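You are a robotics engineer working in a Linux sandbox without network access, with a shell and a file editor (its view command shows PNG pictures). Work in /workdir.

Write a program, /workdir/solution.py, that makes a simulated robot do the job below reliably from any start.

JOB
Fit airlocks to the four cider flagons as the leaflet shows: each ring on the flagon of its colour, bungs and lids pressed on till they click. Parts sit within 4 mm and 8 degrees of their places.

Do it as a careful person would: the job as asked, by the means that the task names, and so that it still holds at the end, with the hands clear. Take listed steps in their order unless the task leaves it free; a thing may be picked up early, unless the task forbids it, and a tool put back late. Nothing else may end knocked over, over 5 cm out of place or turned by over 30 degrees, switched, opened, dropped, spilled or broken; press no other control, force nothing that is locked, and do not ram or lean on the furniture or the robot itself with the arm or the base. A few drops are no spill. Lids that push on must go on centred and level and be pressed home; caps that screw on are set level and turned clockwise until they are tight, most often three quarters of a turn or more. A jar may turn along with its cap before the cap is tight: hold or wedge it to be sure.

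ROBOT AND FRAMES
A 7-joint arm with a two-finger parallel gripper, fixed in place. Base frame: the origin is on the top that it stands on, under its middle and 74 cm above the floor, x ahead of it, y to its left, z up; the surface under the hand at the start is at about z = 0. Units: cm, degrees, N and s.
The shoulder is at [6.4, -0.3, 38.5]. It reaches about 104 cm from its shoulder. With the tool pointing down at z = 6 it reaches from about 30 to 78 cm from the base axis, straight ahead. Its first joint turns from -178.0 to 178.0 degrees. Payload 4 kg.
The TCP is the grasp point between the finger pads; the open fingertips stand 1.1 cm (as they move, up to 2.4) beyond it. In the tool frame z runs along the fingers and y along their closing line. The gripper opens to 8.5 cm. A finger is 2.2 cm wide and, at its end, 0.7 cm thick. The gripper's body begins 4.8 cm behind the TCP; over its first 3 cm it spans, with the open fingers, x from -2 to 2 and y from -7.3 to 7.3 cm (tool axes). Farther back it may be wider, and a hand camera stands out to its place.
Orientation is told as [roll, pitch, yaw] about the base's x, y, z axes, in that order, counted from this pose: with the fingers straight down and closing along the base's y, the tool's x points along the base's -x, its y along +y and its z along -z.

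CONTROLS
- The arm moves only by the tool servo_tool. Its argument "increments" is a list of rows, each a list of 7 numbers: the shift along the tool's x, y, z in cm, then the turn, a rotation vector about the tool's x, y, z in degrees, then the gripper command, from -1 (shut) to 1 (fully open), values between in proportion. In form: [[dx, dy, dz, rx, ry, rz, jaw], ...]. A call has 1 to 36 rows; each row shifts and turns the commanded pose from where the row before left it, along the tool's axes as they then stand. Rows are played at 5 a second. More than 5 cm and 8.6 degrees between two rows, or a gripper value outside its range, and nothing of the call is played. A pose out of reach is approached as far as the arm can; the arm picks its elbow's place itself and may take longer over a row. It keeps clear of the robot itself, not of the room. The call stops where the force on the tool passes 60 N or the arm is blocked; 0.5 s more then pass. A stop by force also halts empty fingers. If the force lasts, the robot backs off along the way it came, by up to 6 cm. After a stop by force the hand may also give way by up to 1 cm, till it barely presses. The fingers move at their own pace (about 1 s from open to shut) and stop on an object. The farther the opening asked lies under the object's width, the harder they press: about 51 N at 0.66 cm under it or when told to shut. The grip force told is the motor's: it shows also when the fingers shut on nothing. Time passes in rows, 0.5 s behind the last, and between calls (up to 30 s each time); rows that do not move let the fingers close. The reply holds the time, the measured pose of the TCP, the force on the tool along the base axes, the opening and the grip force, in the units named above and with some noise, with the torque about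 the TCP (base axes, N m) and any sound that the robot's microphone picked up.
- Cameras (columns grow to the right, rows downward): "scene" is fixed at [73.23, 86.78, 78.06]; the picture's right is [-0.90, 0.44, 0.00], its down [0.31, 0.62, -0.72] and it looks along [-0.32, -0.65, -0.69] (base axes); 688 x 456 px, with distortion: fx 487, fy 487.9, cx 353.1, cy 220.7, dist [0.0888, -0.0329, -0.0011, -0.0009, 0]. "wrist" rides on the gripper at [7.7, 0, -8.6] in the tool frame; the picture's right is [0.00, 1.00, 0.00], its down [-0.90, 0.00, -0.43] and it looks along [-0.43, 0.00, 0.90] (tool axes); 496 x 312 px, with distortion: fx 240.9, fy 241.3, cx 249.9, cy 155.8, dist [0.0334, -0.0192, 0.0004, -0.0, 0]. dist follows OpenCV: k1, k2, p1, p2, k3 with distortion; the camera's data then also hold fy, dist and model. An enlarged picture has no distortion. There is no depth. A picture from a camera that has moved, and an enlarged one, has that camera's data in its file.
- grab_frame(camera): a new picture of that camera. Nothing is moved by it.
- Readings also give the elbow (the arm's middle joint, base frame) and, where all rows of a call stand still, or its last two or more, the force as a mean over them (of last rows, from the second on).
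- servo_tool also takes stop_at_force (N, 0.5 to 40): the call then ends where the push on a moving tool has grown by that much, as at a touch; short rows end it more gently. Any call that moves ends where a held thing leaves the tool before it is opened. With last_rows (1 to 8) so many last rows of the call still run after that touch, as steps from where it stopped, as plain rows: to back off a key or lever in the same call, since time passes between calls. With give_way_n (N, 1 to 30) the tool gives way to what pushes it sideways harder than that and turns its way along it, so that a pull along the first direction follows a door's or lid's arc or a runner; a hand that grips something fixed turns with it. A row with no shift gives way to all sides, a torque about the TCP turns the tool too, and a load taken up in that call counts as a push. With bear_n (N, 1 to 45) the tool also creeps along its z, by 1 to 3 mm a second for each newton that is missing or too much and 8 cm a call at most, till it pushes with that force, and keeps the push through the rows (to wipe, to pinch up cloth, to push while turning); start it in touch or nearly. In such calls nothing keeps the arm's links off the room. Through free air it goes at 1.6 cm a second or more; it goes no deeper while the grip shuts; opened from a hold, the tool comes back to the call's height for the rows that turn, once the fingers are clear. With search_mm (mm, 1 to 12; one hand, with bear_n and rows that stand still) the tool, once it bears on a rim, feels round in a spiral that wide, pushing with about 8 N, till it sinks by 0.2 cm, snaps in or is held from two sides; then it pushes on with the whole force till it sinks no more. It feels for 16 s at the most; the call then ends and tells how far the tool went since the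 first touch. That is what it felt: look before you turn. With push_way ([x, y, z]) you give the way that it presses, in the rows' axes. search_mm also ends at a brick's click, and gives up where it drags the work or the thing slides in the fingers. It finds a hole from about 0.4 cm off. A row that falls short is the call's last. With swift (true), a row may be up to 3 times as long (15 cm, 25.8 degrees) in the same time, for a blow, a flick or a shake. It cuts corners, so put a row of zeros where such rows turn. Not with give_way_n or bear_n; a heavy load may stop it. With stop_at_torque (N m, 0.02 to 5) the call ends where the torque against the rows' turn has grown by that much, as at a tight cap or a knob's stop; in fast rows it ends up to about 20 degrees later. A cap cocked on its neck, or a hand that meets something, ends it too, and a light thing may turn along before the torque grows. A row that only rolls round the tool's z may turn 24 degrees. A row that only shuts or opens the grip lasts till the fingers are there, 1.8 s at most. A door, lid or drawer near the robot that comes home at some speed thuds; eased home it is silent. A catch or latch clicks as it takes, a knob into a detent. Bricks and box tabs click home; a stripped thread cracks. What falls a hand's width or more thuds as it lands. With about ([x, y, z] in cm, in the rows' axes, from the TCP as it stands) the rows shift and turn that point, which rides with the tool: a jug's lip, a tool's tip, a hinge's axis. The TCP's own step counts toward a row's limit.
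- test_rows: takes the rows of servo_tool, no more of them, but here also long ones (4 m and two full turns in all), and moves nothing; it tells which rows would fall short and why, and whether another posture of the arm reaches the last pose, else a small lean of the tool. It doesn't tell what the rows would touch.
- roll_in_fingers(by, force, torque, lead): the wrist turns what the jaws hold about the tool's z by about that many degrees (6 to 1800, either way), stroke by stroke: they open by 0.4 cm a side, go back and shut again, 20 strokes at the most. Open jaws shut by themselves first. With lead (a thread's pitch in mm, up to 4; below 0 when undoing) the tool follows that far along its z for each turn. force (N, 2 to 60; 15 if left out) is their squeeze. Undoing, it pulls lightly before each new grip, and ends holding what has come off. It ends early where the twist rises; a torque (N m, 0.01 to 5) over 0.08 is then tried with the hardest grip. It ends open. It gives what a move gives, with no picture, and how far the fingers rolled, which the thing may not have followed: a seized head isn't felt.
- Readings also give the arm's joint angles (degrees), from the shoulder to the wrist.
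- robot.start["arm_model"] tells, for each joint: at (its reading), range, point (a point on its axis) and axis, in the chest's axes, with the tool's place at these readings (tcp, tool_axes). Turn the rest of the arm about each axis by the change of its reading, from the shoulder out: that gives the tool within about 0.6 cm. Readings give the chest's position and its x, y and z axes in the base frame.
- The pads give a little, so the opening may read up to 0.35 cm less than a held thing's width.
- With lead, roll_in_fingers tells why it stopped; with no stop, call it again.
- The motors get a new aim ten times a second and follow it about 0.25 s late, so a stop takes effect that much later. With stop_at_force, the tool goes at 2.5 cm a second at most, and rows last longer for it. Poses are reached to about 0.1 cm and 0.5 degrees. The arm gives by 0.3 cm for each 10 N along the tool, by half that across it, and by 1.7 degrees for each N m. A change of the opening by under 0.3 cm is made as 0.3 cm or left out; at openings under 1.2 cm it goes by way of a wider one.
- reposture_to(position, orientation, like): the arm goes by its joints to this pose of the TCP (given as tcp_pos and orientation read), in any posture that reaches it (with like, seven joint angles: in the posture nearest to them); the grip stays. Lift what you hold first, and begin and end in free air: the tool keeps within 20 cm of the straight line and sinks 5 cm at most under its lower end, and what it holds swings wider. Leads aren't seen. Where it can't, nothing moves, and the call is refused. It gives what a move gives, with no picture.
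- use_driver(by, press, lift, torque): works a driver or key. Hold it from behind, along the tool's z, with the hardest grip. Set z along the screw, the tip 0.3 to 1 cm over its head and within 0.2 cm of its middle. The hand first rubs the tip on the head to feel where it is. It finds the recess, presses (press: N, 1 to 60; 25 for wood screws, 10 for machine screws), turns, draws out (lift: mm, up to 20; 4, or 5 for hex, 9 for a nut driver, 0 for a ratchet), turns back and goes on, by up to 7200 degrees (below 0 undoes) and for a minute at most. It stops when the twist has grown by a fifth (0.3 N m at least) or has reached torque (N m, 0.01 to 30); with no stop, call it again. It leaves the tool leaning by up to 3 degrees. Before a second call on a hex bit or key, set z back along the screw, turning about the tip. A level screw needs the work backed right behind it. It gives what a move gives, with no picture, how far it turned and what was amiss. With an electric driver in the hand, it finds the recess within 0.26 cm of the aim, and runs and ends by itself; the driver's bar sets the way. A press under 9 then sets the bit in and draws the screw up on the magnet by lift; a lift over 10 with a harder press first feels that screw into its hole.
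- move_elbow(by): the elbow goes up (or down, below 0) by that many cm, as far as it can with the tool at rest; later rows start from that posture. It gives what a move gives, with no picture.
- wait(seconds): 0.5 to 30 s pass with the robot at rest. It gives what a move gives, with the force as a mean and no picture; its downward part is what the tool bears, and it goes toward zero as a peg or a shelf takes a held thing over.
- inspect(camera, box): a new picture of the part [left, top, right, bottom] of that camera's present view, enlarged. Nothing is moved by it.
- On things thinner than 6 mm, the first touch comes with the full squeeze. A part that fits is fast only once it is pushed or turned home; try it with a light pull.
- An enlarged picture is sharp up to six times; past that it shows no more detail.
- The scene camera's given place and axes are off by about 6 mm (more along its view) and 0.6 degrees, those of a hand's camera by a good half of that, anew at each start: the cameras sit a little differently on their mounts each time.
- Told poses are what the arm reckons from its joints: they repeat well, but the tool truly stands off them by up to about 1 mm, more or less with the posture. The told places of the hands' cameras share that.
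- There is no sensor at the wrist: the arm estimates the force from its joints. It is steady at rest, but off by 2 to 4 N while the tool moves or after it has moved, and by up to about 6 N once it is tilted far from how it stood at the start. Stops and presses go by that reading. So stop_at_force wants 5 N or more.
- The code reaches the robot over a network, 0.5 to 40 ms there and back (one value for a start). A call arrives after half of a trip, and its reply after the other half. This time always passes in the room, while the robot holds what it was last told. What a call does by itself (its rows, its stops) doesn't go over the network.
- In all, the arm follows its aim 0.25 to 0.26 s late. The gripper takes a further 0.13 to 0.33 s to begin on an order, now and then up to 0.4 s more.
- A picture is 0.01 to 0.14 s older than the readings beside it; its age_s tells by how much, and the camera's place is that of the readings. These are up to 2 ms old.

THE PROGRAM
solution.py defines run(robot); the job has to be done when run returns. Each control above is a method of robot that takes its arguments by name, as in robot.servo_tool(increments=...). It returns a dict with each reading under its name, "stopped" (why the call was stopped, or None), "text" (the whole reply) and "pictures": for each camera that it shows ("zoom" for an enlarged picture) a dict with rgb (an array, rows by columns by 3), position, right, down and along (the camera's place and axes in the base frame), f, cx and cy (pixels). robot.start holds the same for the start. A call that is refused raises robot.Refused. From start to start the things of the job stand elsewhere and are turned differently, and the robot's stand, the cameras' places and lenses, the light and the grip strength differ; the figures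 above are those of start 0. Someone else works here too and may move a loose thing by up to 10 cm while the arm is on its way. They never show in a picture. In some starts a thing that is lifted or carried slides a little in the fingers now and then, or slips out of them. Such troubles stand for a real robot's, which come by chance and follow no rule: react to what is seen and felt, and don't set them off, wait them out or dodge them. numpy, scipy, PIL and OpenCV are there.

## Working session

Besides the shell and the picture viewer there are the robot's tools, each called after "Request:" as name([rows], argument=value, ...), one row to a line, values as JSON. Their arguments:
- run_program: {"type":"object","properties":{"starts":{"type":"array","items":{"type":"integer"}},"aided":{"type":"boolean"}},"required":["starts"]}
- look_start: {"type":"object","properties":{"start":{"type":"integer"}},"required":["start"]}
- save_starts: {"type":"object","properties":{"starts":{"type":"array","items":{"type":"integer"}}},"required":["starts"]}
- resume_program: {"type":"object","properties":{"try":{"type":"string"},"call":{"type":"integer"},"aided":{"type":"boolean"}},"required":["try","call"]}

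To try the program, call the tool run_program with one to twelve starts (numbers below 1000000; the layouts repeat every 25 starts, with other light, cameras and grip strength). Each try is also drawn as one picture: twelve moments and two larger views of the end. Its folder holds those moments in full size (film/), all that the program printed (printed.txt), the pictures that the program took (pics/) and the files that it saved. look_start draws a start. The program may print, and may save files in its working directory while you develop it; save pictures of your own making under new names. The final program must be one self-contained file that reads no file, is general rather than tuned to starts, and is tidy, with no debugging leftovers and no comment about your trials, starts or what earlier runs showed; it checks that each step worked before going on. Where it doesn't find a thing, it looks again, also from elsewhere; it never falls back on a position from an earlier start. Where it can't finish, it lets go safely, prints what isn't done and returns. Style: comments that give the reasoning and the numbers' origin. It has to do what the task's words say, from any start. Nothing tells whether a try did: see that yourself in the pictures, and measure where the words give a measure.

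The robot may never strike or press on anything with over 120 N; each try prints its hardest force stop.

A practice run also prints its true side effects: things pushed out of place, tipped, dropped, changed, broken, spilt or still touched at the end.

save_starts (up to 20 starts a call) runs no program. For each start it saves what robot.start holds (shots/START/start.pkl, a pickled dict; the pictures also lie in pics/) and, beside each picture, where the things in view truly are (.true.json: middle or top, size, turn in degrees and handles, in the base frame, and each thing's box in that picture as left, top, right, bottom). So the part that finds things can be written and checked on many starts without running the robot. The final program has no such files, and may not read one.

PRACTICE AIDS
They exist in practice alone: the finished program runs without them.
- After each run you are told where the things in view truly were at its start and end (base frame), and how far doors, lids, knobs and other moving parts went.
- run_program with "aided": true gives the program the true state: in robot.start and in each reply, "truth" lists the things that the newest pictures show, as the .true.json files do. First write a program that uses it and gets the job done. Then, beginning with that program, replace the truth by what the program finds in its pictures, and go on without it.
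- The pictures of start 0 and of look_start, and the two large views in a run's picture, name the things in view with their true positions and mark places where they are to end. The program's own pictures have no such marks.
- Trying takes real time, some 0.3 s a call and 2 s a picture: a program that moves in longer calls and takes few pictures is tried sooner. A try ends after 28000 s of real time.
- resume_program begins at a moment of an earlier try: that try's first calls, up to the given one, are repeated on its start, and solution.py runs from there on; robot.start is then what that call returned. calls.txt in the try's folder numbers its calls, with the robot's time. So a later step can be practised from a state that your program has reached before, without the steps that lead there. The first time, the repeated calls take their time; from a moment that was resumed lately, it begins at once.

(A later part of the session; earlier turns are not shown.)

```bash
cd /workdir && cat src/7_job.py
```

```text
# ---------------------------------------------------------------------------------------------------------
# The job
# ---------------------------------------------------------------------------------------------------------

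class Fitter:
    def __init__(self, robot):
        self.robot = robot
        self.arm = Arm(robot)
        self.eyes = Eyes(robot, self.arm)
        self.bench = None
        self.held = None  # the part in the fingers, in the tool frame

    @property
    def now(self):
        return posture(self.arm.pos, self.arm.axes)

    # ----- Finding things -----

    def find_rig(self):
        """The tray, the leaflet and the block, roughly, from the fixed camera."""
        view = View(self.robot.start["pictures"]["scene"], self.eyes.bench["scene"])
        middle, bearing, plain = find_row([view])
        leaflet = find_leaflet(view, middle, bearing)
        self.bench = Bench(middle, leaflet[1] + (bearing - leaflet[1] + 90) % 180 - 90, leaflet[:2],
                           find_block(view, middle, bearing)[:2])

    def look_from(self, u, v, z, distance, lean=0, bearing=None):
        """A wide picture of a place that is told in the tray's frame; none if the hand can't get there."""
        middle, axes = self.bench.row
        return [self.eyes.wide()] if self.eyes.go_and_face(middle + axes @ [u, v, z], distance, self.bench, lean, bearing) else []

    def survey(self):
        bench = self.bench
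        middle, axes = bench.row
        bearing = np.degrees(np.arctan2(axes[1, 0], axes[0, 0]))
        views = self.look_from(0, 0, NECK_TOP, 26)
        places, plain = find_necks(views[0], middle, bearing)
        for flagon, place in zip(bench.flagons, places):
            flagon.place = place
        # The camera's mount shows in pictures of the necks from all sides; the slanted ones also show the bands.
        for u, distance, lean, side in ((-8, 20, 0, 90), (0, 26, 42, -90), (8, 20, 0, -90), (0, 24, 0, 0), (0, 26, 35, 180), (0, 22, 0, 180)):
            views += self.look_from(u, 0, NECK_TOP, distance, lean, bearing + side)
        for u, v in ((-36, 17), (-12, 19), (12, 19), (36, 17), (36, -17), (12, -14), (-12, -14), (-36, -17)):
            views += self.look_from(u, v, 0, 38)
        self.eyes.error, places = calibrate(views, [(NECK, place) for place in places])
        bench.leaflet = refine_border(views, LEAFLET, *bench.leaflet)
        bench.block = refine_border(views, BLOCK, *bench.block)
        for flagon, place, colour in zip(bench.flagons, places, read_bands(views, places, None)):
            flagon.place, flagon.colour = place, colour
        for view in views:
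            bench.update(view)
        marks = [(p.shape, p.origin) for p in bench.loose if p.axis[2] > 0.99 and p.shape is not CUP]
        self.eyes.error, places = calibrate(views, [(NECK, place) for place in places] + marks)
        for flagon, place in zip(bench.flagons, places):
            flagon.place = place


    def search(self, wanted, near=None):
        """Looks round until a part is known that wanted(part) accepts: first near a place, then all over."""
        middle, axes = self.bench.row
        sights = []
        if near is not None:
            u, v, _ = (near - middle) @ axes
            sights += [(u + du, v + dv, 30, 0) for du, dv in ((0, 0), (0, 14), (0, -14), (16, 0), (-16, 0))]
        sights += [(u, v, 30, 0) for v, way in ((10, 1), (-12, -1), (28, 1)) for u in way * np.arange(-45, 46, 18)]
        sights += [(u, v, 30, 0) for u, v in ((-38, -33), (-58, -25), (-60, 5), (38, -33), (58, -25), (60, 5))]
        # The robot's plate overhangs the bench; what lies under its edge shows only to a slanted sight.
        sights += [(*((np.array([x, y, 0]) - middle) @ axes)[:2], 28, 45) for x, y in ((14, -12), (15, 3), (14, 18), (3, -18))]
        for u, v, distance, lean in sights:
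            if any(map(wanted, self.bench.loose)):
                return
            for view in self.look_from(u, v, 0, distance, lean):
                self.bench.update(view)

    # ----- Picking up -----

    def goal(self, part, flagon):
        """The part as it is let go on a flagon."""
        return part.moved(flagon.place + part.shape.release * UP, UP)

    def reach_flagon(self, held, flagon, spins=SPINS):
        rise = held.shape.entry - held.shape.release + 4.5
        return best_reach(held, self.goal(held, flagon), self.bench.obstacles(flagon), self.now, rise, spins)

    def direct(self, part, flagon):
        """The best grasp of those that also suit the flagon."""
        def onward(held):
            reach = held.axis[2] < 0.01 and self.reach_flagon(held, flagon)  # not from below
            return reach.cost if reach else np.inf

        return best_grasp(part, self.bench.obstacles(part), self.now, onward)

    def pick(self, part, held, reach):
        """Takes a loose part, after a last look from over it."""
        arm, bench, width = self.arm, self.bench, 2 * part.shape.radius
        arm.opening = reach.opening
        arm.travel(reach.pos + reach.back, reach.axes, bench.airspace())
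        bench.update(self.eyes.wide())
        if part not in bench.loose:
            raise Trouble(f"the {part} isn't as it was seen before")
        lies = abs(part.axis[2]) < 0.9
        slope = 15 if lies and part.shape is BUNG else 0.01  # a bung on its side may rest on its plug
        seen, share = measure(part, self.eyes.close(part.balls[:, :3], 1.6), bench.obstacles(part), np.eye(3),
                              part.middle, (0.7, 0.7, 0.02 * slope, 12 if lies else 0.01, slope))
        note('hover',part,part.origin,seen.origin-part.origin,seen.axis,share,held.axis)
        if share < 0.55 * part.shape.plainness:
            bench.loose.remove(part)
            raise Trouble(f"the {part} isn't there")
        part.origin, part.axis = seen.origin, seen.axis
        reach = best_reach(held, part, bench.obstacles(part), self.now, spins=[reach.spin])
        if reach is None:
            raise Trouble(f"there is less room round the {part} than it seemed")
        arm.opening = reach.opening
        arm.settle(reach.pos + reach.back, reach.axes, 0.25)
        near = reach.pos + unit(reach.back) * (part.shape.height - part.shape.reach + 0.6)
        touched = arm.line(near, step=0.5, rest=0, stop_at_force=7) or arm.line(reach.pos, step=0.3, stop_at_force=7)
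        if not touched:
            arm.grip(width - SQUEEZE)
        note('grip',touched,arm.pos-reach.pos,arm.width,arm.reply['finger_force'],arm.force)
        if touched or not arm.grips or arm.width > width + 0.35:
            arm.grip(reach.opening)
            arm.line(reach.pos + reach.back)
            raise Trouble(f"the fingers met something by the {part}" if touched else f"the fingers didn't get the {part}")
        bench.loose.remove(part)
        self.held = part.held(arm.pos, arm.axes)
        self.held.origin[1] = 0.0  # the fingers centre it
        arm.load = self.held.balls
        arm.follow([(reach.pos + 0.6 * UP, reach.axes), (reach.pos + reach.back, reach.axes)], step=1.5)

    # ----- Setting on -----

    def see_held(self):
        """Measures how the part sits in the fingers now: it may have slid along the pads or turned between them."""
        arm, part = self.arm, self.held.carried(self.arm.pos, self.arm.axes)
        view = self.eyes.close(part.balls[:, :3], 1.3)
        pads = arm.pos + arm.axes[:, 2] * (fingertip(arm.width) - 0.6)
        seen, share = measure(part, view, None, arm.axes.T[[0, 2, 1]], pads, (0.9, 0.9, 0.15, 16, 0.3))
        note('held',part,seen.held(arm.pos,arm.axes).origin-self.held.origin,angle_between(seen.axis,part.axis),share)
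        if share > 0.4 * part.shape.plainness:
            self.held = seen.held(arm.pos, arm.axes)
            arm.load = self.held.balls

    def receiver(self, flagon):
        """What takes the next part: the cup, the bung, or else the neck."""
        return next((p for p in flagon.fitted[::-1] if p.shape in (CUP, BUNG)), Part(NECK, "", flagon.place, UP))

    def look_at_flagon(self, flagon, reach):
        """Carries the part to where the camera shows the flagon's mouth beside it, and measures both.

        With the hand turned as it will be, the errors of the arm and of the camera are the same for both and drop out.
        """
        arm, receiver = self.arm, self.receiver(flagon)
        a = np.linspace(0, 2 * np.pi, 12, endpoint=False)
        rim = receiver.origin + np.c_[2 * np.cos(a), 2 * np.sin(a), np.full(12, receiver.shape.height)]
        aside, airspace = unit(np.cross(reach.axes[:, 1], UP)), self.bench.airspace()
        for shift, lift in product((4, 6, 8, -5, -8), (-1.5, 1.5)):
            pos = reach.pos + reach.back + shift * aside + lift * UP
            others = self.bench.fixtures(flagon) + self.held.carried(pos, reach.axes).body
            if (reachable(posture(pos, reach.axes)) and airspace.clearance(pos, reach.axes, arm.width, arm.load) > 1.5
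                    and not hidden(self.eyes.imagine(pos, reach.axes, arm.width), rim, others).any()):
                arm.travel(pos, reach.axes, airspace)
                self.see_held()
                seen, share = measure(receiver, self.eyes.close(rim, 1.2), others, np.eye(3), receiver.middle,
                                      (0.7, 0.7, 0.01, 0.01, 0.01), receiver.shape.mouth)
                note('target',shift,lift,seen.origin-flagon.place,share)
                if share > 0.45:
                    flagon.place = seen.origin * [1, 1, 0]
                return
        arm.travel(reach.pos + reach.back, reach.axes, airspace)
        self.see_held()

    def set_on(self, flagon):
        """Lowers the held part onto a flagon by feel, and lets go of it once it is in."""
        arm, shape = self.arm, self.held.shape
        for attempt in range(4):
            reach = self.reach_flagon(self.held, flagon)
            if reach is not None:
                self.look_at_flagon(flagon, reach)
                reach = self.reach_flagon(self.held, flagon, [reach.spin]) or self.reach_flagon(self.held, flagon)
            if reach is None:
                break
            above = reach.pos + (shape.entry - shape.release + 0.7) * UP
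            arm.travel(above + 2 * UP, reach.axes, self.bench.airspace())
            arm.settle(above, reach.axes, 0.13)
            rest = arm.force.copy()
            st=arm.line(reach.pos - (0 if shape is BELL else 0.25) * UP, step=0.2, stop_at_force=8)
            short = arm.pos[2] - reach.pos[2]
            note('down',st,arm.pos-reach.pos,arm.force-rest,arm.width,arm.clicks)
            if short < min(0.7, (shape.entry - shape.release) / 2):
                if short < 0 and arm.force[2] - rest[2] > 8:
                    arm.line(arm.pos + 0.1 * UP)
                part, self.held = self.held.carried(arm.pos, arm.axes), None
                arm.grip(reach.opening)
                arm.line(reach.pos + reach.back + 2 * UP)
                return part
            arm.line(reach.pos + reach.back)
        raise Trouble(f"the {self.held} doesn't go on")

    def press(self, part, flagon):
        """Presses a bung or a lid with the fingertips until it clicks."""
        arm, opening = self.arm, 1.3
        pos, axes = None, None
        # Both tips come down side by side on its top; where the arm can't stand upright, on their leading corners.
        for slant in (0, -10, 10, -20, 20, -30, 30):
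            axes = tool_axes(0, slant)
            tips = (part.shape.height + 1.1 * abs(axes[0, 2])) * UP + np.sign(slant) * np.array([0.8, 0, 0])
            held = part.moved(np.zeros(3), UP).held(tips - fingertip(opening) * axes[:, 2], axes)
            reach = best_reach(held, part.moved(part.origin, UP), self.bench.obstacles(flagon), self.now, rise=3)
            if reach:
                break
        else:
            raise Trouble(f"the fingers can't get onto the {part}")
        arm.grip(opening)
        arm.travel(reach.pos + reach.back, reach.axes, self.bench.airspace() + part.body)
        arm.settle(reach.pos + 0.7 * UP, reach.axes, 0.15)
        rest, clicks = arm.force[2], arm.clicks
        arm.line(reach.pos - 1.5 * UP, step=0.2, stop_at_force=8)
        # The arm gives by 0.3 cm for each 10 N, so the push grows by 7 N a step. Push fits take 45 N at the most.
        for _ in range(12):
            note('press',arm.pos-reach.pos,arm.force[2]-rest,arm.width,arm.clicks-clicks,'top',arm.pos[2]-fingertip(arm.width),arm.reply['stopped'],[l for l in arm.reply['text'].split('\n') if l.split(':')[0] not in ('t','tcp_pos','orientation','ft_force','mean force','wrist_torque','grip_width','finger_force','joint angles','elbow','chest position','chest axes') and 'joints allow' not in l])
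            if arm.force[2] - rest > 50:
                break
            arm.line(arm.aim[0] - 0.2 * UP)
        arm.line(reach.pos + 7 * UP)
        arm.grip(6)
        return arm.clicks > clicks

    def see_fitted(self, part, flagon):
        """The part as it sits on the flagon, and the share of its outline that was found."""
        home = part.moved(flagon.place + part.shape.seat * UP, UP)
        view = self.eyes.close(home.balls[:, :3], 1.6)
        below = sum((p.body for p in flagon.fitted if p.shape is not CUP), Obstacles([(*flagon.place[:2], 1.85, 0, NECK_TOP)]))
        seen, share = measure(home, view, below if part.shape in (RING,CUP) else None, np.eye(3), home.middle, (0.7, 0.7, 0.3, 0.01, 3))
        note('fitted',part,seen.origin-home.origin,seen.axis,share)
        return seen, share

    def fit(self, shape, flagon):
        def wanted(part):
            return part.shape is shape and (shape is not RING or part.colour == flagon.colour)

        near = None
        for attempt in range(8):
            try:
                self.search(wanted, near)
                parts = sorted(filter(wanted, self.bench.loose), key=lambda p: (p.axis[2] < 0.9, -p.score))
                if not parts:
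                    break
                part = parts[0]
                near = part.middle
                cost, held, reach = self.direct(part, flagon)
                note('plan',part,part.origin,part.axis,cost)
                if held is None:
                    break
                self.pick(part, held, reach)
                part = self.set_on(flagon)
                part, share = self.see_fitted(part, flagon)
                if shape in (BUNG, LID):
                    self.press(part, flagon)
                    part, share = self.see_fitted(part, flagon)
                flagon.fitted.append(part.moved(flagon.place + shape.seat * UP, UP))
                return True
            except Lost as trouble:
                note('LOST',trouble,self.arm.pos,self.arm.reply['text'])
                near, self.held = self.arm.pos, None
                self.arm.grip(FULL_OPENING)
            except Trouble as trouble:
                note('TROUBLE',trouble)
                if self.held is not None:
                    raise
        return False


SQUEEZE = 0.55


def run(robot):
    fitter = Fitter(robot)
    fitter.find_rig()
    fitter.survey()
    for shape, flagon in product(PARTS, fitter.bench.flagons):
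        if not fitter.fit(shape, flagon):
            print(f"Not done: the {shape.name} of the {flagon.colour} flagon, and what follows it.")
            return
```

```bash
cd /workdir && cat src/3_vision.py
```

```text
# ---------------------------------------------------------------------------------------------------------
# Pictures: colours and edges
# ---------------------------------------------------------------------------------------------------------

def ramp(value, zero, one):
    return np.clip((value - zero) / (one - zero), 0, 1)


def sample(image, pixels):
    """The image at these (fractional) pixels; 0 outside it."""
    flat = np.ascontiguousarray(pixels.reshape(-1, 2), np.float32)
    padded = np.concatenate([flat, np.zeros((-len(flat) % 1024 + 1024, 2), np.float32)]).reshape(-1, 1024, 2)
    values = cv2.remap(image, padded, None, cv2.INTER_LINEAR).reshape((-1,) + image.shape[2:])
    return values[:len(flat)].reshape(pixels.shape[:-1] + image.shape[2:])


def bench_colour(rgb):
    """The colour of the bench: the commonest weak tint in the middle of a picture that shows mostly bench."""
    height, width = rgb.shape[:2]
    pixels = rgb[height // 8:, width // 6:-width // 6].reshape(-1, 3) + 4.0
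    pixels = pixels[(pixels.min(1) > 50) & (pixels.max(1) < 250)]
    tint = np.log(pixels[:, [0, 2]] / pixels[:, [1]])
    counts, reds, blues = np.histogram2d(*tint.T, bins=70, range=[[-0.3, 0.4], [-0.5, 0.2]])
    i, j = np.unravel_index(ndimage.gaussian_filter(counts, 1.5).argmax(), counts.shape)
    return np.median(pixels[np.hypot(tint[:, 0] - reds[i] - 0.005, tint[:, 1] - blues[j] - 0.005) < 0.04], 0)


def balance(rgb, bench):
    """The picture divided by the colour that the bench has round each place, which evens out light and shade.

    bench is that colour roughly; the pixels that are taken for bench are chosen more strictly each round.
    """
    image = cv2.GaussianBlur(rgb, (0, 0), 0.7) + 4
    small = cv2.resize(image, None, fx=0.25, fy=0.25, interpolation=cv2.INTER_AREA)
    local = usual = np.float32(bench)
    for tolerance in (0.1, 0.06, 0.045):
        red, green, blue = cv2.split(np.log(small / local))
        taken = np.float32((np.hypot(red - green, blue - green) < tolerance) & (np.abs(green) < 8 * tolerance))
        if taken.mean() > 0.1:
            usual = np.median(small[taken > 0], 0)
        local = ((cv2.GaussianBlur(small * taken[..., None], (0, 0), 6) + 0.02 * usual)
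                 / (cv2.GaussianBlur(taken, (0, 0), 6)[..., None] + 0.02))
    return image / cv2.resize(local, image.shape[1::-1])


# Hue, its tolerance, and the least saturation, in balanced pictures; glare pales a colour down to that.
HUES = {"red": (1, 6, 0.25), "orange": (15, 5, 0.33), "glaze": (19, 7, 0.28), "wood": (33, 6, 0.25),
        "yellow": (52, 11, 0.3), "green": (133, 25, 0.2), "blue": (223, 12, 0.36)}


class View:
    """A picture with its camera. error is the camera's true shift (cm) and turn (degrees) in its own axes."""

    def __init__(self, picture, bench, error=np.zeros(6), hand=None):
        self.picture, self.bench = picture, bench
        self.hand = hand  # the fingers as obstacles to the sight, if the camera rides on the hand
        self.rgb = np.asarray(picture["rgb"], np.float32)
        self.size = np.array(self.rgb.shape[1::-1])
        self.focal = np.array([picture["f"], picture.get("fy", picture["f"])], float)
        self.middle = np.array([picture["cx"], picture["cy"]], float)
        self.dist = np.array(picture.get("dist", np.zeros(5)), float)
        self.told_axes = Rotation.from_matrix([picture[k] for k in ("right", "down", "along")]).as_matrix()
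        self.correct(error)
        self.cache = {}

    def correct(self, error):
        self.eye = np.array(self.picture["position"], float) + error[:3] @ self.told_axes
        self.axes = Rotation.from_rotvec(error[3:6], degrees=True).as_matrix() @ self.told_axes
        return self

    def project(self, points):
        v = (points - self.eye) @ self.axes.T
        xy = np.clip(v[..., :2] / np.maximum(v[..., 2:], 1e-3), -1.9, 1.9)
        k1, k2, p1, p2 = self.dist[:4]
        r2 = (xy ** 2).sum(-1, keepdims=True)
        xy = xy * (1 + k1 * r2 + k2 * r2 ** 2 + 2 * (xy @ [p2, p1])[..., None]) + r2 * [p2, p1]
        return xy * self.focal + self.middle

    def rays(self, pixels):
        matrix = np.array([[self.focal[0], 0, self.middle[0]], [0, self.focal[1], self.middle[1]], [0, 0, 1]])
        xy = cv2.undistortPoints(np.array(pixels, float).reshape(-1, 1, 2), matrix, self.dist).reshape(-1, 2)
        return unit(np.c_[xy, np.ones(len(xy))] @ self.axes)

    def on_level(self, pixels, z):
        rays = self.rays(pixels)
        return self.eye + rays * (z - self.eye[2]) / np.minimum(rays[:, 2:], -1e-3)

    def scale(self, point):
        """Pixels to the cm at a point."""
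        return self.focal[0] / max((point - self.eye) @ self.axes[2], 1.0)

    def frames(self, pixels, border=3):
        return ((pixels > border) & (pixels < self.size - 1 - border)).all(-1)

    def colour(self, name):
        """For each pixel, from 0 to 1, how well it shows the named colour."""
        if "balanced" not in self.cache:
            self.cache["balanced"] = balance(self.rgb, self.bench)
        if name not in self.cache:
            red, green, blue = cv2.split(self.cache["balanced"])
            hue, saturation, _ = cv2.split(cv2.cvtColor(self.cache["balanced"], cv2.COLOR_RGB2HSV))
            if name in HUES:
                middle, tolerance, least = HUES[name]
                off = np.abs((hue - middle + 180) % 360 - 180)
                share = ramp(off, 1.7 * tolerance, tolerance) * ramp(saturation, least - 0.08, least + 0.08)
            else:
                # The bench is a warm grey, so clear, white and black plastic are all 10 to 30% bluer than it.
                share = ramp(np.log(blue / red), 0.04, 0.12) * ramp(saturation, 0.45, 0.35)
                if name == "white":
                    share *= np.maximum(ramp(green, 1.15, 1.35), ramp(self.rgb.min(-1), 225, 245))
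                elif name == "dark":
                    share = np.maximum(share * ramp(green, 1.2, 0.95), ramp(green, 0.45, 0.3) * ramp(saturation, 0.45, 0.35))
                elif name == "clear":
                    share *= ramp(green, 0.55, 0.75)
            self.cache[name] = np.float32(share)
        return self.cache[name]

    def slopes(self, blur):
        """The gradients' products xx, xy and yy over the channels, on a root scale that evens out light and shade."""
        if blur not in self.cache:
            image = cv2.GaussianBlur(np.sqrt(self.rgb + 8), (0, 0), blur)
            gx, gy = (cv2.Sobel(image, -1, *order, scale=blur / 8) for order in ((1, 0), (0, 1)))
            self.cache[blur] = cv2.merge([(a * b).sum(-1) for a, b in ((gx, gx), (gx, gy), (gy, gy))])
        return self.cache[blur]

    def edge(self, pixels, normals, blur):
        """How strong an edge runs square to the normals at these pixels, from 0 to 1."""
        xx, xy, yy = np.moveaxis(sample(self.slopes(blur), pixels), -1, 0)
        nx, ny = np.moveaxis(np.float32(normals), -1, 0)
        square = np.abs(xx * nx ** 2 + xy * (2 * nx * ny) + yy * ny ** 2)
        strength = np.maximum(np.sqrt(square) - np.sqrt(np.abs(xx + yy - square)), 0)
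        return strength / (strength + 0.25)  # 0.25: a step of about 15 grey levels, well over the grain

    def shifted(self, points, shifts):
        """The points' pixels for each of many small shifts of them all."""
        pixels = self.project(points + 0.1 * np.eye(4, 3)[:, None])
        return pixels[3] + np.tensordot(10 * shifts, pixels[:3] - pixels[3], 1)


@dataclass
class Outline:
    """Points on a shape's visible edges with the edges' directions, in a frame whose z is the shape's axis."""
    view: View
    points: np.ndarray
    tangents: np.ndarray

    def pixels(self, origin, frame):
        """The points' pixels and the edges' normals there."""
        places = origin + self.points @ frame.T
        pixels = self.view.project(places)
        return pixels, unit(self.view.project(places + 0.02 * self.tangents @ frame.T) - pixels)[:, ::-1] * [1, -1]

    def score(self, origin, frame, shifts, blur):
        """The mean strength of the edges, for each of the shifts."""
        pixels = self.view.shifted(origin + self.points @ frame.T, shifts)
        return self.view.edge(pixels, self.pixels(origin, frame)[1], blur).sum(-1) / max(len(self.points), 1)

    def snap(self, origin, frame, reach):
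        """The best edge within reach (pixels) of each point: its pixel, its normal and its weight."""
        pixels, normals = self.pixels(origin, frame)
        steps = np.arange(-reach, reach + 0.01, 0.25)
        strength = self.view.edge(pixels[:, None] + steps[:, None] * normals[:, None], normals[:, None], 1.0)
        peaks = np.zeros_like(strength)
        inner = strength[:, 1:-1]
        peaks[:, 1:-1] = inner * (inner >= strength[:, :-2]) * (inner >= strength[:, 2:])
        best = (peaks * (1 - 0.5 * (steps / reach) ** 2)).argmax(1)
        weight = ramp(peaks[np.arange(len(best)), best], 0.1, 0.4)
        return pixels + steps[best][:, None] * normals, normals, weight


def frame_of(axis):
    return np.column_stack([*across(axis), axis])


def hidden(view, points, others=None):
    """Which points lie outside a picture, or behind the fingers or the other things."""
    lost = ~view.frames(view.project(points))
    if view.hand is not None:
        lost |= view.hand(view.eye, points)
    return lost if others is None else lost | others.hide(view.eye, points)


def outline(shape, view, origin, frame, others=None):
    """The edges of a shape that a view shows: its rims, and the two flanks of each of its walls."""
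    eye = (view.eye - origin) @ frame
    points, tangents = [], []
    for radius, z in shape.rims:
        a = np.linspace(0, 2 * np.pi, int(24 + 24 * radius), endpoint=False)
        points.append(np.c_[radius * np.cos(a), radius * np.sin(a), np.full(len(a), z)])
        tangents.append(np.c_[-np.sin(a), np.cos(a), 0 * a])
    for radius, low, high in shape.walls:
        if np.hypot(*eye[:2]) > 1.5 * radius:
            z = np.arange(low + 0.15, high - 0.1, 0.2)
            for a in np.arctan2(eye[1], eye[0]) + np.array([-1, 1]) * np.arccos(radius / np.hypot(*eye[:2])):
                points.append(np.c_[np.full((len(z), 2), radius) * [np.cos(a), np.sin(a)], z])
                tangents.append(np.tile(UP, (len(z), 1)))
    points, tangents = np.vstack(points), np.vstack(tangents)
    seen = ~hidden(view, origin + points @ frame.T, others)
    rays = points[:, None] + unit(eye - points)[:, None] * np.geomspace(0.1, 6, 36)[:, None]
    r, z = np.hypot(rays[..., 0], rays[..., 1]), rays[..., 2]
    for inner, outer, low, high in shape.opaque:
        seen &= ~((r > inner + 0.02) & (r < outer - 0.02) & (z > low + 0.02) & (z < high - 0.02)).any(1)
    return Outline(view, points[seen], tangents[seen])


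def fit_edges(outlines, place, start, spread, reaches=(4, 2.5, 1.5)):
    """Fits numbers to the pictures' edges, and tells the share of each outline that was found.

    place(numbers) gives (origin, frame) for each outline, and may correct the views on its way. spread tells how
    far each number is expected to lie from its start.
    """
    start, spread = np.array(start, float), np.array(spread, float)
    numbers = start
    for reach in reaches:
        snaps = [o.snap(*pose, reach) for o, pose in zip(outlines, place(numbers))]

        def misses(x):
            return [((o.view.project(origin + o.points @ frame.T) - pixels) * normals).sum(1)
                    for o, (origin, frame), (pixels, normals, _) in zip(outlines, place(x), snaps)]

        def residuals(x):
            # Cauchy's loss: a point that snapped to some other edge hardly pulls.
            miss = np.concatenate(misses(x))
            pull = np.sign(miss) * np.sqrt(np.log1p((2.5 * miss / reach) ** 2)) * np.concatenate([s[2] for s in snaps])
            return np.r_[pull, (x - start) / spread]

        numbers = least_squares(residuals, numbers, x_scale=spread, max_nfev=12).x
    return numbers, [float((s[2] * (np.abs(m) < reaches[-1] / 1.5)).sum() / max(len(m), 20)) for m, s in zip(misses(numbers), snaps)]


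def finger_shade(pos, axes, opening):
    """A test for what the fingers hide from the hand's camera."""
    tip, y = fingertip(opening), opening / 2

    def shade(eye, points):
        eye, points = (eye - pos) @ axes, (points - pos) @ axes
        rays = points[..., None, :] + (eye - points)[..., None, :] * np.linspace(0, 1, 2)[:, None]
        shaded = np.zeros(points.shape[:-1], bool)
        boxes = [((-1.2, y - 0.05, tip - 4), (1.2, y + 1.4, tip + 0.1)), ((-2.1, y + 0.2, -9), (2.1, y + 3.6, tip - 3.2)),
                 ((-2.1, 0, -9), (2.1, y + 1, -4.8))]
        for (low, high), side in product(boxes, (1, -1)):
            a, b = rays[..., 0, :] * [1, side, 1], rays[..., 1, :] * [1, side, 1]
            t = (np.array([low, high]).reshape((2,) + (1,) * (a.ndim - 1) + (3,)) - a) / (b - a + 1e-9)
            shaded |= np.maximum(t.min(0).max(-1), 0) < np.minimum(t.max(0).min(-1), 1)
        return shaded

    return shade


class Eyes:
    """Takes pictures, and knows how the hand's camera truly sits."""

    def __init__(self, robot, arm):
        self.robot, self.arm = robot, arm
        self.error = np.zeros(6)
        self.first = robot.start["pictures"]["wrist"]
        self.bench = {name: bench_colour(picture["rgb"]) for name, picture in robot.start["pictures"].items()}
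        told = View(self.first, None)
        self.mount = (told.eye - arm.pos) @ arm.axes  # the camera's place and axes in the tool frame
        self.mount_axes = told.axes @ arm.axes

    def wrap(self, picture):
        return View(picture, self.bench["wrist"], self.error, finger_shade(self.arm.pos, self.arm.axes, self.arm.width))

    def imagine(self, pos, axes, opening):
        """The camera as it would stand with the tool at a pose."""
        then = dict(zip(("right", "down", "along"), self.mount_axes @ axes.T), position=pos + axes @ self.mount)
        return View({**self.first, **then}, None, self.error, finger_shade(pos, axes, opening))

    def scene(self):
        return View(self.robot.grab_frame(camera="scene")["pictures"]["scene"], self.bench["scene"])

    def wide(self):
        return self.wrap(self.robot.grab_frame(camera="wrist")["pictures"]["wrist"])

    def close(self, points, margin):
        """An enlarged picture of these points, with a margin (cm) round them."""
        points = np.reshape(points, (-1, 3))
        view = self.imagine(self.arm.pos, self.arm.axes, self.arm.width)
        pixels, extra = view.project(points), margin * view.scale(points.mean(0))
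        half = np.maximum((np.ptp(pixels, axis=0) / 2 + extra), view.size / 12)  # no gain past six times
        half = np.minimum(view.size / 2, view.size * (half / view.size).max())
        middle = np.clip((pixels.min(0) + pixels.max(0)) / 2, half, view.size - half)
        box = [int(round(v)) for v in (*(middle - half), *(middle + half))]
        return self.wrap(self.robot.inspect(camera="wrist", box=box)["pictures"]["zoom"])

    def go_and_face(self, target, distance, bench, lean=0, bearing=None):
        """Takes the camera to a pose that shows the target, clear of the fingers, from that distance.

        The sight should lean by about `lean` from straight down and, if given, the hand should have about that
        yaw; where the reach or the room doesn't allow it, the nearest pose that they do allow is taken.
        """
        obstacles, solid = bench.airspace(), bench.fixtures()
        yaw, tilt, far = grid(np.arange(0, 360, 15.0), np.arange(-65, 46, 10.0), distance * np.array([1, 1.2, 1.45]))
        axes = tool_axes(yaw, tilt)
        sight = turn("y", -15) @ UP  # 15 degrees off the tool's axis: in the upper, free part of the picture
        pos = target - (axes @ (self.mount + far[:, None] * sight)[..., None])[..., 0]
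        q = posture(pos, axes)
        cost = (np.abs(np.abs(tilt + 15) - lean) + 60 * (far / distance - 1) + 0.1 * np.abs(tilt)
                + 0.3 * np.maximum(15 - np.abs(q[:, 5]), 0))
        if bearing is None:
            cost += 0.04 * np.abs(q - posture(self.arm.pos, self.arm.axes)).sum(1)
        else:
            cost += 0.3 * np.abs((yaw - bearing + 180) % 360 - 180)
        usable = np.flatnonzero(reachable(q) & (pos[:, 2] > 9))
        usable = usable[obstacles.clearance(pos[usable], axes[usable], self.arm.opening, self.arm.load) > 2.5]
        for i in sorted(usable, key=lambda i: cost[i])[:60]:
            blocked = solid.hide(pos[i] + axes[i] @ self.mount, target[None] + 1.5 * UP)[0]
            if not blocked and self.arm.route(pos[i], axes[i], obstacles):
                self.arm.travel(pos[i], axes[i], obstacles)
                return True
        return False


def best_shift(shape, view, origin, frame, reach, others=None, weight=None, ways=np.eye(3)[:2]):
    """Where within reach of origin, along two ways, a shape's edges fit a view best, and their score there.

    The search is coarse first and then fine; weight(origin, shifts) may favour some places.
    """
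    pixel, edges = 1 / view.scale(origin), outline(shape, view, origin, frame, others)
    if len(edges.points) < 20:
        return origin, 0.0
    for blur in (3.0, 1.2) if reach > 14 * pixel else (1.2,):
        steps = np.arange(-reach, reach + 1e-6, max(0.8 * blur * pixel, reach / 30))
        shifts = np.column_stack(grid(steps, steps)) @ ways
        scores = edges.score(origin, frame, shifts, blur) * (1 if weight is None else weight(origin, shifts))
        origin, reach = origin + shifts[scores.argmax()], 5 * pixel
    return origin, float(scores.max())
```

```bash
cd /workdir && cat src/5_parts.py src/6_plan.py
```

```text
# ---------------------------------------------------------------------------------------------------------
# The parts, and what is known of the whole bench
# ---------------------------------------------------------------------------------------------------------

@dataclass(eq=False)
class Part:
    """A part as last seen: origin is the middle of its foot."""
    shape: Shape
    colour: str
    origin: np.ndarray
    axis: np.ndarray
    score: float = 0.0  # how plainly it was seen, 0 to 1
    detail: float = 0.0  # pixels to the cm in the best picture of it

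    def __str__(self):
        return f"{self.colour} ring" if self.shape is RING else self.shape.name

    @property
    def frame(self):
        return frame_of(self.axis)

    @property
    def middle(self):
        return self.origin + self.axis * self.shape.height / 2

    @property
    def marks(self):
        a = np.linspace(0, 2 * np.pi, 10, endpoint=False)
        return self.origin + np.vstack([np.c_[r * np.cos(a), r * np.sin(a), z + 0 * a]
                                        for r, z in self.shape.marks]) @ self.frame.T

    @property
    def body(self):
        if abs(self.axis[2]) > 0.99:
            ends = [sorted(self.origin[2] + self.axis[2] * np.array(wall[1:])) for wall in self.shape.walls]
            return Obstacles([(*self.origin[:2], wall[0], *z) for wall, z in zip(self.shape.walls, ends)])
        return Obstacles([], [(self.origin + self.axis * (low + high) / 2, self.frame, np.array([r, r, (high - low) / 2]))
                              for r, low, high in self.shape.walls])

    @property
    def balls(self):
        """Balls (x, y, z, radius) that fill its walls."""
        a = np.linspace(0, 2 * np.pi, 10, endpoint=False)
        points = np.vstack([np.c_[(r - 0.45) * np.cos(a), (r - 0.45) * np.sin(a), z + 0 * a]
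                            for r, low, high in self.shape.walls for z in np.linspace(low + 0.45, high - 0.45, 2 + int((high - low) / 3))])
        return np.c_[self.origin + points @ self.frame.T, np.full(len(points), 0.5)]

    def carried(self, pos, axes):
        """A part that is told in the tool frame, in the base frame."""
        return self.moved(pos + axes @ self.origin, axes @ self.axis)

    def held(self, pos, axes):
        """The inverse of carried()."""
        return self.moved((self.origin - pos) @ axes, self.axis @ axes)

    def moved(self, origin, axis=None):
        return replace(self, origin=origin, axis=self.axis if axis is None else axis)

    def overlaps(self, other):
        core = np.vstack([(self.marks + self.middle) / 2, self.middle])
        return other.body.distance(core).min() < 0 or np.hypot(*(self.middle - other.middle)[:2]) < 1.9

    def spill(self, view, others):
        """How much of its colour a picture shows just outside the part, where there should be none."""
        a = np.linspace(0, 2 * np.pi, 16, endpoint=False)
        skin = np.vstack([np.c_[(r + 0.7) * np.cos(a), (r + 0.7) * np.sin(a), z + 0 * a]
                          for r, low, high in self.shape.walls for z in (low - 0.3, (low + high) / 2, high + 0.3)])
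        skin = self.origin + skin @ self.frame.T
        halo = skin[cv2.convexHull(np.float32(view.project(skin)), returnPoints=False).ravel()]
        halo = halo[~hidden(view, halo, others)]
        colour = view.colour(self.colour if self.colour in HUES else "plastic")
        return sample(colour, view.project(halo)).sum() / max(len(halo), 1)

    def shows_in(self, view, others):
        """Whether a picture should show nearly all of it."""
        rim = self.middle + self.shape.radius * np.array([[1, 0, 0], [-1, 0, 0], [0, 1, 0], [0, -1, 0]])
        return hidden(view, np.vstack([self.marks, rim, rim]), others).mean() < 0.15

    def sought(self, view, reach, others):
        """The part, shifted over the bench by up to reach to where its edges and its colour fit a picture best."""
        marks = self.marks[~hidden(view, self.marks)] - self.origin

        def fill(origin, shifts):
            return 0.2 + 0.8 * sample(view.colour(self.colour), view.shifted(origin + marks, shifts)).sum(1) / max(len(marks), 1)

        origin, score = best_shift(self.shape, view, self.origin, self.frame, reach, others, fill)
        score *= (1 - self.moved(origin).spill(view, others)) / self.shape.plainness
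        return replace(self, origin=origin, score=score, detail=view.scale(self.middle))


def measure(part, view, others, ways, pivot, spread, shape=None):
    """A part's pose fitted to an enlarged picture, and the share of its outline that was found there.

    It may shift along the three ways, and turn at the pivot about the last of them and about the line square to
    that and to its axis; spread tells how far for each of these five. The first two shifts and the first turn
    are searched that far, the rest is only refined.
    """
    shape, side = shape or part.shape, unit(np.cross(ways[2], part.axis) + 1e-6 * ways[0])

    def pose(x):
        turned = Rotation.from_rotvec(x[3] * ways[2] + x[4] * side, degrees=True).as_matrix()
        return pivot + x[:3] @ ways + turned @ (part.origin - pivot), turned @ part.frame

    best = (-1.0, None)
    for angle in 4.0 * np.arange(-(spread[3] // 4), spread[3] // 4 + 1):
        origin, frame = pose(np.array([0, 0, 0, angle, 0]))
        found, score = best_shift(shape, view, origin, frame, spread[0], others, ways=ways[:2])
        best = max(best, (score - 0.002 * abs(angle), np.r_[ways @ (found - origin), angle, 0]), key=lambda b: b[0])
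    x, share = best[1], 0.0
    for reaches in ((7, 4.5), (3, 2)):  # what is hidden is worked out anew in between
        edges = outline(shape, view, *pose(x), others)
        if len(edges.points) < 20:
            return part, 0.0
        x, (share,) = fit_edges([edges], lambda x: [pose(x)], x, spread, reaches)
    origin, frame = pose(x)
    return part.moved(origin, frame[:, 2]), share


def resting(shape, bearings=np.arange(0, 360, 20.0)):
    """The ways in which a shape can rest on the bench: its axis, and the height of its origin. Upright is first."""
    yield UP, 0.0
    if shape is not RING:  # a ring is the same either way up, and doesn't stay on its edge
        yield -UP, shape.height
        for bearing in bearings:
            yield turn("z", bearing)[:, 0], shape.radius


def spot(view, known, fixtures):
    """The parts in a picture, other than the known ones: each patch of a part's colour is tried for that part."""
    scale = view.focal[0] / view.eye[2]
    seeds = []
    for shape in PARTS:
        for colour in shape.colours:
            patch = cv2.GaussianBlur(view.colour(colour), (0, 0), (0.7 if shape is RING else 0.5) * shape.radius * scale)
            peaks = (patch > 0.15) & (patch >= cv2.dilate(patch, np.ones((int(2 * scale) | 1,) * 2)))
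            labels, count = ndimage.label(peaks)
            seeds += [(shape, colour, np.array(p[::-1])) for p in ndimage.center_of_mass(peaks, labels, range(1, count + 1))]
    found = []
    for shape, colour, pixel in seeds:
        ray = view.rays(pixel)[0]
        if ray[2] > -0.45:
            continue
        line = view.eye + ray * (np.arange(0.3, 22, 0.4)[:, None] - view.eye[2]) / ray[2]
        if hidden(view, line[2:3], fixtures)[0] or any(p.body.distance(line).min() < 0.3 for p in known):
            continue
        tries = []
        for axis, height in resting(shape):
            part = Part(shape, colour, height * UP, axis)
            middle = part.marks.mean(0)
            part = part.moved(part.origin + view.on_level(pixel, middle[2])[0] - middle)
            tries.append(part.sought(view, 0.9 * shape.radius, fixtures))
            tries[-1].score *= 1.0 if axis is UP else 0.9  # of many tries, one fits by chance
            if tries[0].score > 0.8 or tries[0].score < 0.1 and len(tries) > 8 and max(t.score for t in tries) < 0.15:
                break
        found.append(max(tries, key=lambda t: t.score))
    parts = []
    for part in sorted(found, key=lambda p: -p.score):
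        rivals = sum((p.body for p in parts), Obstacles())
        if (part.score > SURE and fixtures.distance(part.middle) > 0 and not any(part.overlaps(p) for p in parts + known)
                and hidden(view, part.marks, fixtures + rivals).mean() < 0.5):
            parts.append(part)
    return parts


SURE = 0.58


@dataclass(eq=False)
class Flagon:
    colour: str
    place: np.ndarray
    fitted: list = field(default_factory=list)


class Bench:
    """Where things are. The loose parts are kept up to date from every wide picture."""

    def __init__(self, middle, bearing, leaflet, block):
        self.flagons = [Flagon("", place) for place in row_places(middle, bearing)]
        self.leaflet, self.block = leaflet, block  # each a place and a bearing
        self.loose = []

    @property
    def row(self):
        """The tray's middle and axes."""
        places = np.array([f.place for f in self.flagons])
        return places.mean(0), turn("z", np.degrees(np.arctan2(*(places[3] - places[0])[1::-1])))

    def fixtures(self, without=None):
        """All that isn't loose; of one flagon the neck and what is fitted to it may be left out."""
        middle, axes = self.row
        foot, facing = self.leaflet[0], turn("z", self.leaflet[1])
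        boxes = [(middle + TRAY * UP / 2, axes, TRAY * [1, 1, 0.5]),
                 (self.block[0] + BLOCK_TOP * UP / 2, turn("z", self.block[1]), np.array([6.1, 6.1, BLOCK_TOP / 2])),
                 (foot + facing @ [0, -7.8, 13.0], facing @ turn("x", -60), np.array([21.3, 15.4, 0.5])),
                 (foot + facing @ [0, -10, 0], facing, np.array([21.3, 10, 0.3])),  # the leaflet's base
                 (foot + facing @ [0, -36, 50], facing, np.array([200, 10, 150]))]  # the wall, a little behind that
        solid = STAND + Obstacles([], boxes)
        for flagon in self.flagons:
            steps = [(FLAGON_RADIUS, 9.0), (3.6, 9.8)] + ([] if flagon is without else [(2.6, 10.3), (1.9, NECK_TOP)])
            solid += Obstacles([(*flagon.place[:2], radius, 0, top) for radius, top in steps])
            solid = sum((part.body for part in flagon.fitted if flagon is not without), solid)
        return solid

    def obstacles(self, without=None):
        """Everything but one part, or the top of one flagon."""
        return sum((part.body for part in self.loose if part is not without), self.fixtures(without))

    def airspace(self):
        """What to keep clear of on the way: parts get moved, so a cup may stand anywhere."""
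        return self.fixtures() + Obstacles([(0, 0, 200, 0, CUP.height)])

    def update(self, view):
        """Checks the loose parts against a wide picture: those that have gone are struck off, new ones are added."""
        fixtures, doubted = self.fixtures(), []
        for part in self.loose:
            others = self.obstacles(part)
            detail = view.scale(part.middle) * max(unit(view.eye - part.middle)[2], 0)
            if detail > min(0.5 * part.detail, 5) and part.shows_in(view, others):
                again = part.sought(view, 0.8, others)
                if again.score < 0.8:
                    doubted.append((part, again))
                if again.score > SURE and again.detail > 0.9 * part.detail:
                    part.origin, part.score, part.detail = again.origin, again.score, again.detail
        known = [p for p in self.loose if all(p is not part for part, _ in doubted)]
        new = spot(view, known, fixtures)
        for part, again in doubted:
            rivals = [p for p in new if p.overlaps(part) or hidden(view, part.marks, p.body).mean() > 0.5]
            if again.score > 0.7 * SURE and all(again.score > p.score - 0.08 for p in rivals):
                known.append(part)
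                new = [p for p in new if p not in rivals]
        self.loose = known + new


# ---------------------------------------------------------------------------------------------------------
# Grasps. The fingers always close across a part's wall, so a grasp is told by one angle: the slant of the
# fingers against the part's axis. The same slant has to suit both where the part lies and where it goes.
# ---------------------------------------------------------------------------------------------------------

OVER_ALL = CUP.height + 2.0  # over this height the fingers and their load meet no loose part
SPINS = np.arange(0, 360, 15.0)


@dataclass
class Reach:
    """A pose of the tool at a part, and the straight way by which the hand comes and goes."""
    cost: float
    pos: np.ndarray
    axes: np.ndarray
    back: np.ndarray  # from pos to the other end of that way
    opening: float
    spin: float


def holds(part):
    """The ways to hold a part: each the part as it would sit in the tool frame, and a cost. The best come first."""
    shape, found = part.shape, []
    radius, low, high = shape.walls[0]
    lean = angle_between(part.axis, UP)
    for slant, depth in product(np.arange(-180, 180, 7.5), (0.85, 0.3)):
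        tilt, sine = abs(abs(slant) - lean), np.sin(np.radians(slant))
        if tilt > 65 or (depth < 0.85 and not 45 < lean < 135):
            continue
        # The pads are 2.2 wide: a slanted one is set back till its leading corner is where a straight one ends.
        z = shape.reach + 1.1 * abs(sine) if abs(slant) <= 90 else min(high - 0.25, low + 3) - 1.1 * abs(sine)
        axes = tool_axes(0, slant)
        pos = np.array([depth * sine, 0, z]) - fingertip(2 * radius) * axes[:, 2]
        # Upright is best. With a slant above 0 the camera hangs low and sees the work flatly.
        cost = (slant / 30) ** 2 + (tilt / 30) ** 2 + max(slant, 0) / 25 + (0.85 - depth) + 0.02 * abs(slant)
        found.append((part.moved(np.zeros(3), UP).held(pos, axes), cost))
    return sorted(found, key=lambda f: f[1])


def tool_poses(held, part, spins):
    """The poses of the tool that bring a held part to the pose of `part`, for each spin about its axis."""
    side = unit(np.cross([0.0, 1.0, 0.0], held.axis))
    axes = part.frame @ turn("z", spins) @ np.array([side, np.cross(held.axis, side), held.axis])
    return part.origin - axes @ held.origin, axes


def lowest_tip(pos, axes, opening):
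    """The height of the fingertips' lowest corner."""
    corners = np.column_stack(grid([-1.1, 1.1], [-opening / 2 - 0.7, opening / 2 + 0.7], [fingertip(opening)]))
    return pos[..., 2] + (axes[..., 2, :] @ corners.T).min(-1)


def best_reach(held, part, obstacles, now, rise=None, spins=SPINS):
    """The best way to bring the hand to a part, or a held part to its place; None if there is none.

    The way leads straight up by `rise` if that is given; else, up or back along the fingers, over all parts.
    """
    width = 2 * part.shape.radius
    pos, axes = tool_poses(held, part, spins)
    q = posture(pos, axes)
    fit = reachable(q) & (lowest_tip(pos, axes, width) > 0.12) & (lowest_tip(pos, axes, width + 1.2) > 0.12)
    pos, axes, q, spins = pos[fit], axes[fit], q[fit], np.array(spins)[fit]
    if not len(pos):
        return None
    # Near a straight wrist, or near a joint's end, small corrections need large turns of the joints.
    ease = (0.002 * np.abs(q - now).sum(1) + 0.06 * np.maximum(20 - np.abs(q[:, 5]), 0)
            + 0.05 * np.maximum(12 - np.minimum(q - JOINT_LOW, JOINT_HIGH - q)[:, [0, 1, 3, 4, 5, 6]].min(1), 0))
    ways = [np.tile(UP, (len(pos), 1))] + ([] if rise else [-axes[..., 2]])
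    best = None
    for way, spare in product(ways, (2.0, 1.2)):
        climb = rise or OVER_ALL - np.minimum(lowest_tip(pos, axes, width), part.balls[:, 2].min() - 0.5)
        back = way * (climb / np.maximum(way[:, 2], 0.35))[:, None]
        stops = pos[:, None] + back[:, None] * np.linspace(0, 1, 7)[:, None]
        turns = np.repeat(axes[:, None], 7, 1)
        gap = obstacles.clearance(stops, turns, width + spare, held.balls).min(1)
        cost = ease + 2.5 * np.maximum(1.3 - gap, 0) + (2.0 - spare) + 0.2 * (1 - way[:, 2])
        cost[(gap < 0.15) | (way[:, 2] < 0.35) | ~reachable(posture(stops, turns)).all(1)] = np.inf
        i = cost.argmin()
        if cost[i] < (np.inf if best is None else best.cost):
            best = Reach(cost[i], pos[i], axes[i], back[i], width + spare, spins[i])
    return best


def best_grasp(part, obstacles, now, onward):
    """The best hold and reach for a part; onward(held) is the cost of going on with a hold, or inf."""
    best = (np.inf, None, None)
    for held, cost in holds(part):
        if cost >= best[0]:
            break
        reach = best_reach(held, part, obstacles, now)
        if reach and cost + reach.cost < best[0]:
            best = min(best, (cost + reach.cost + onward(held), held, reach), key=lambda b: b[0])
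    return best
```

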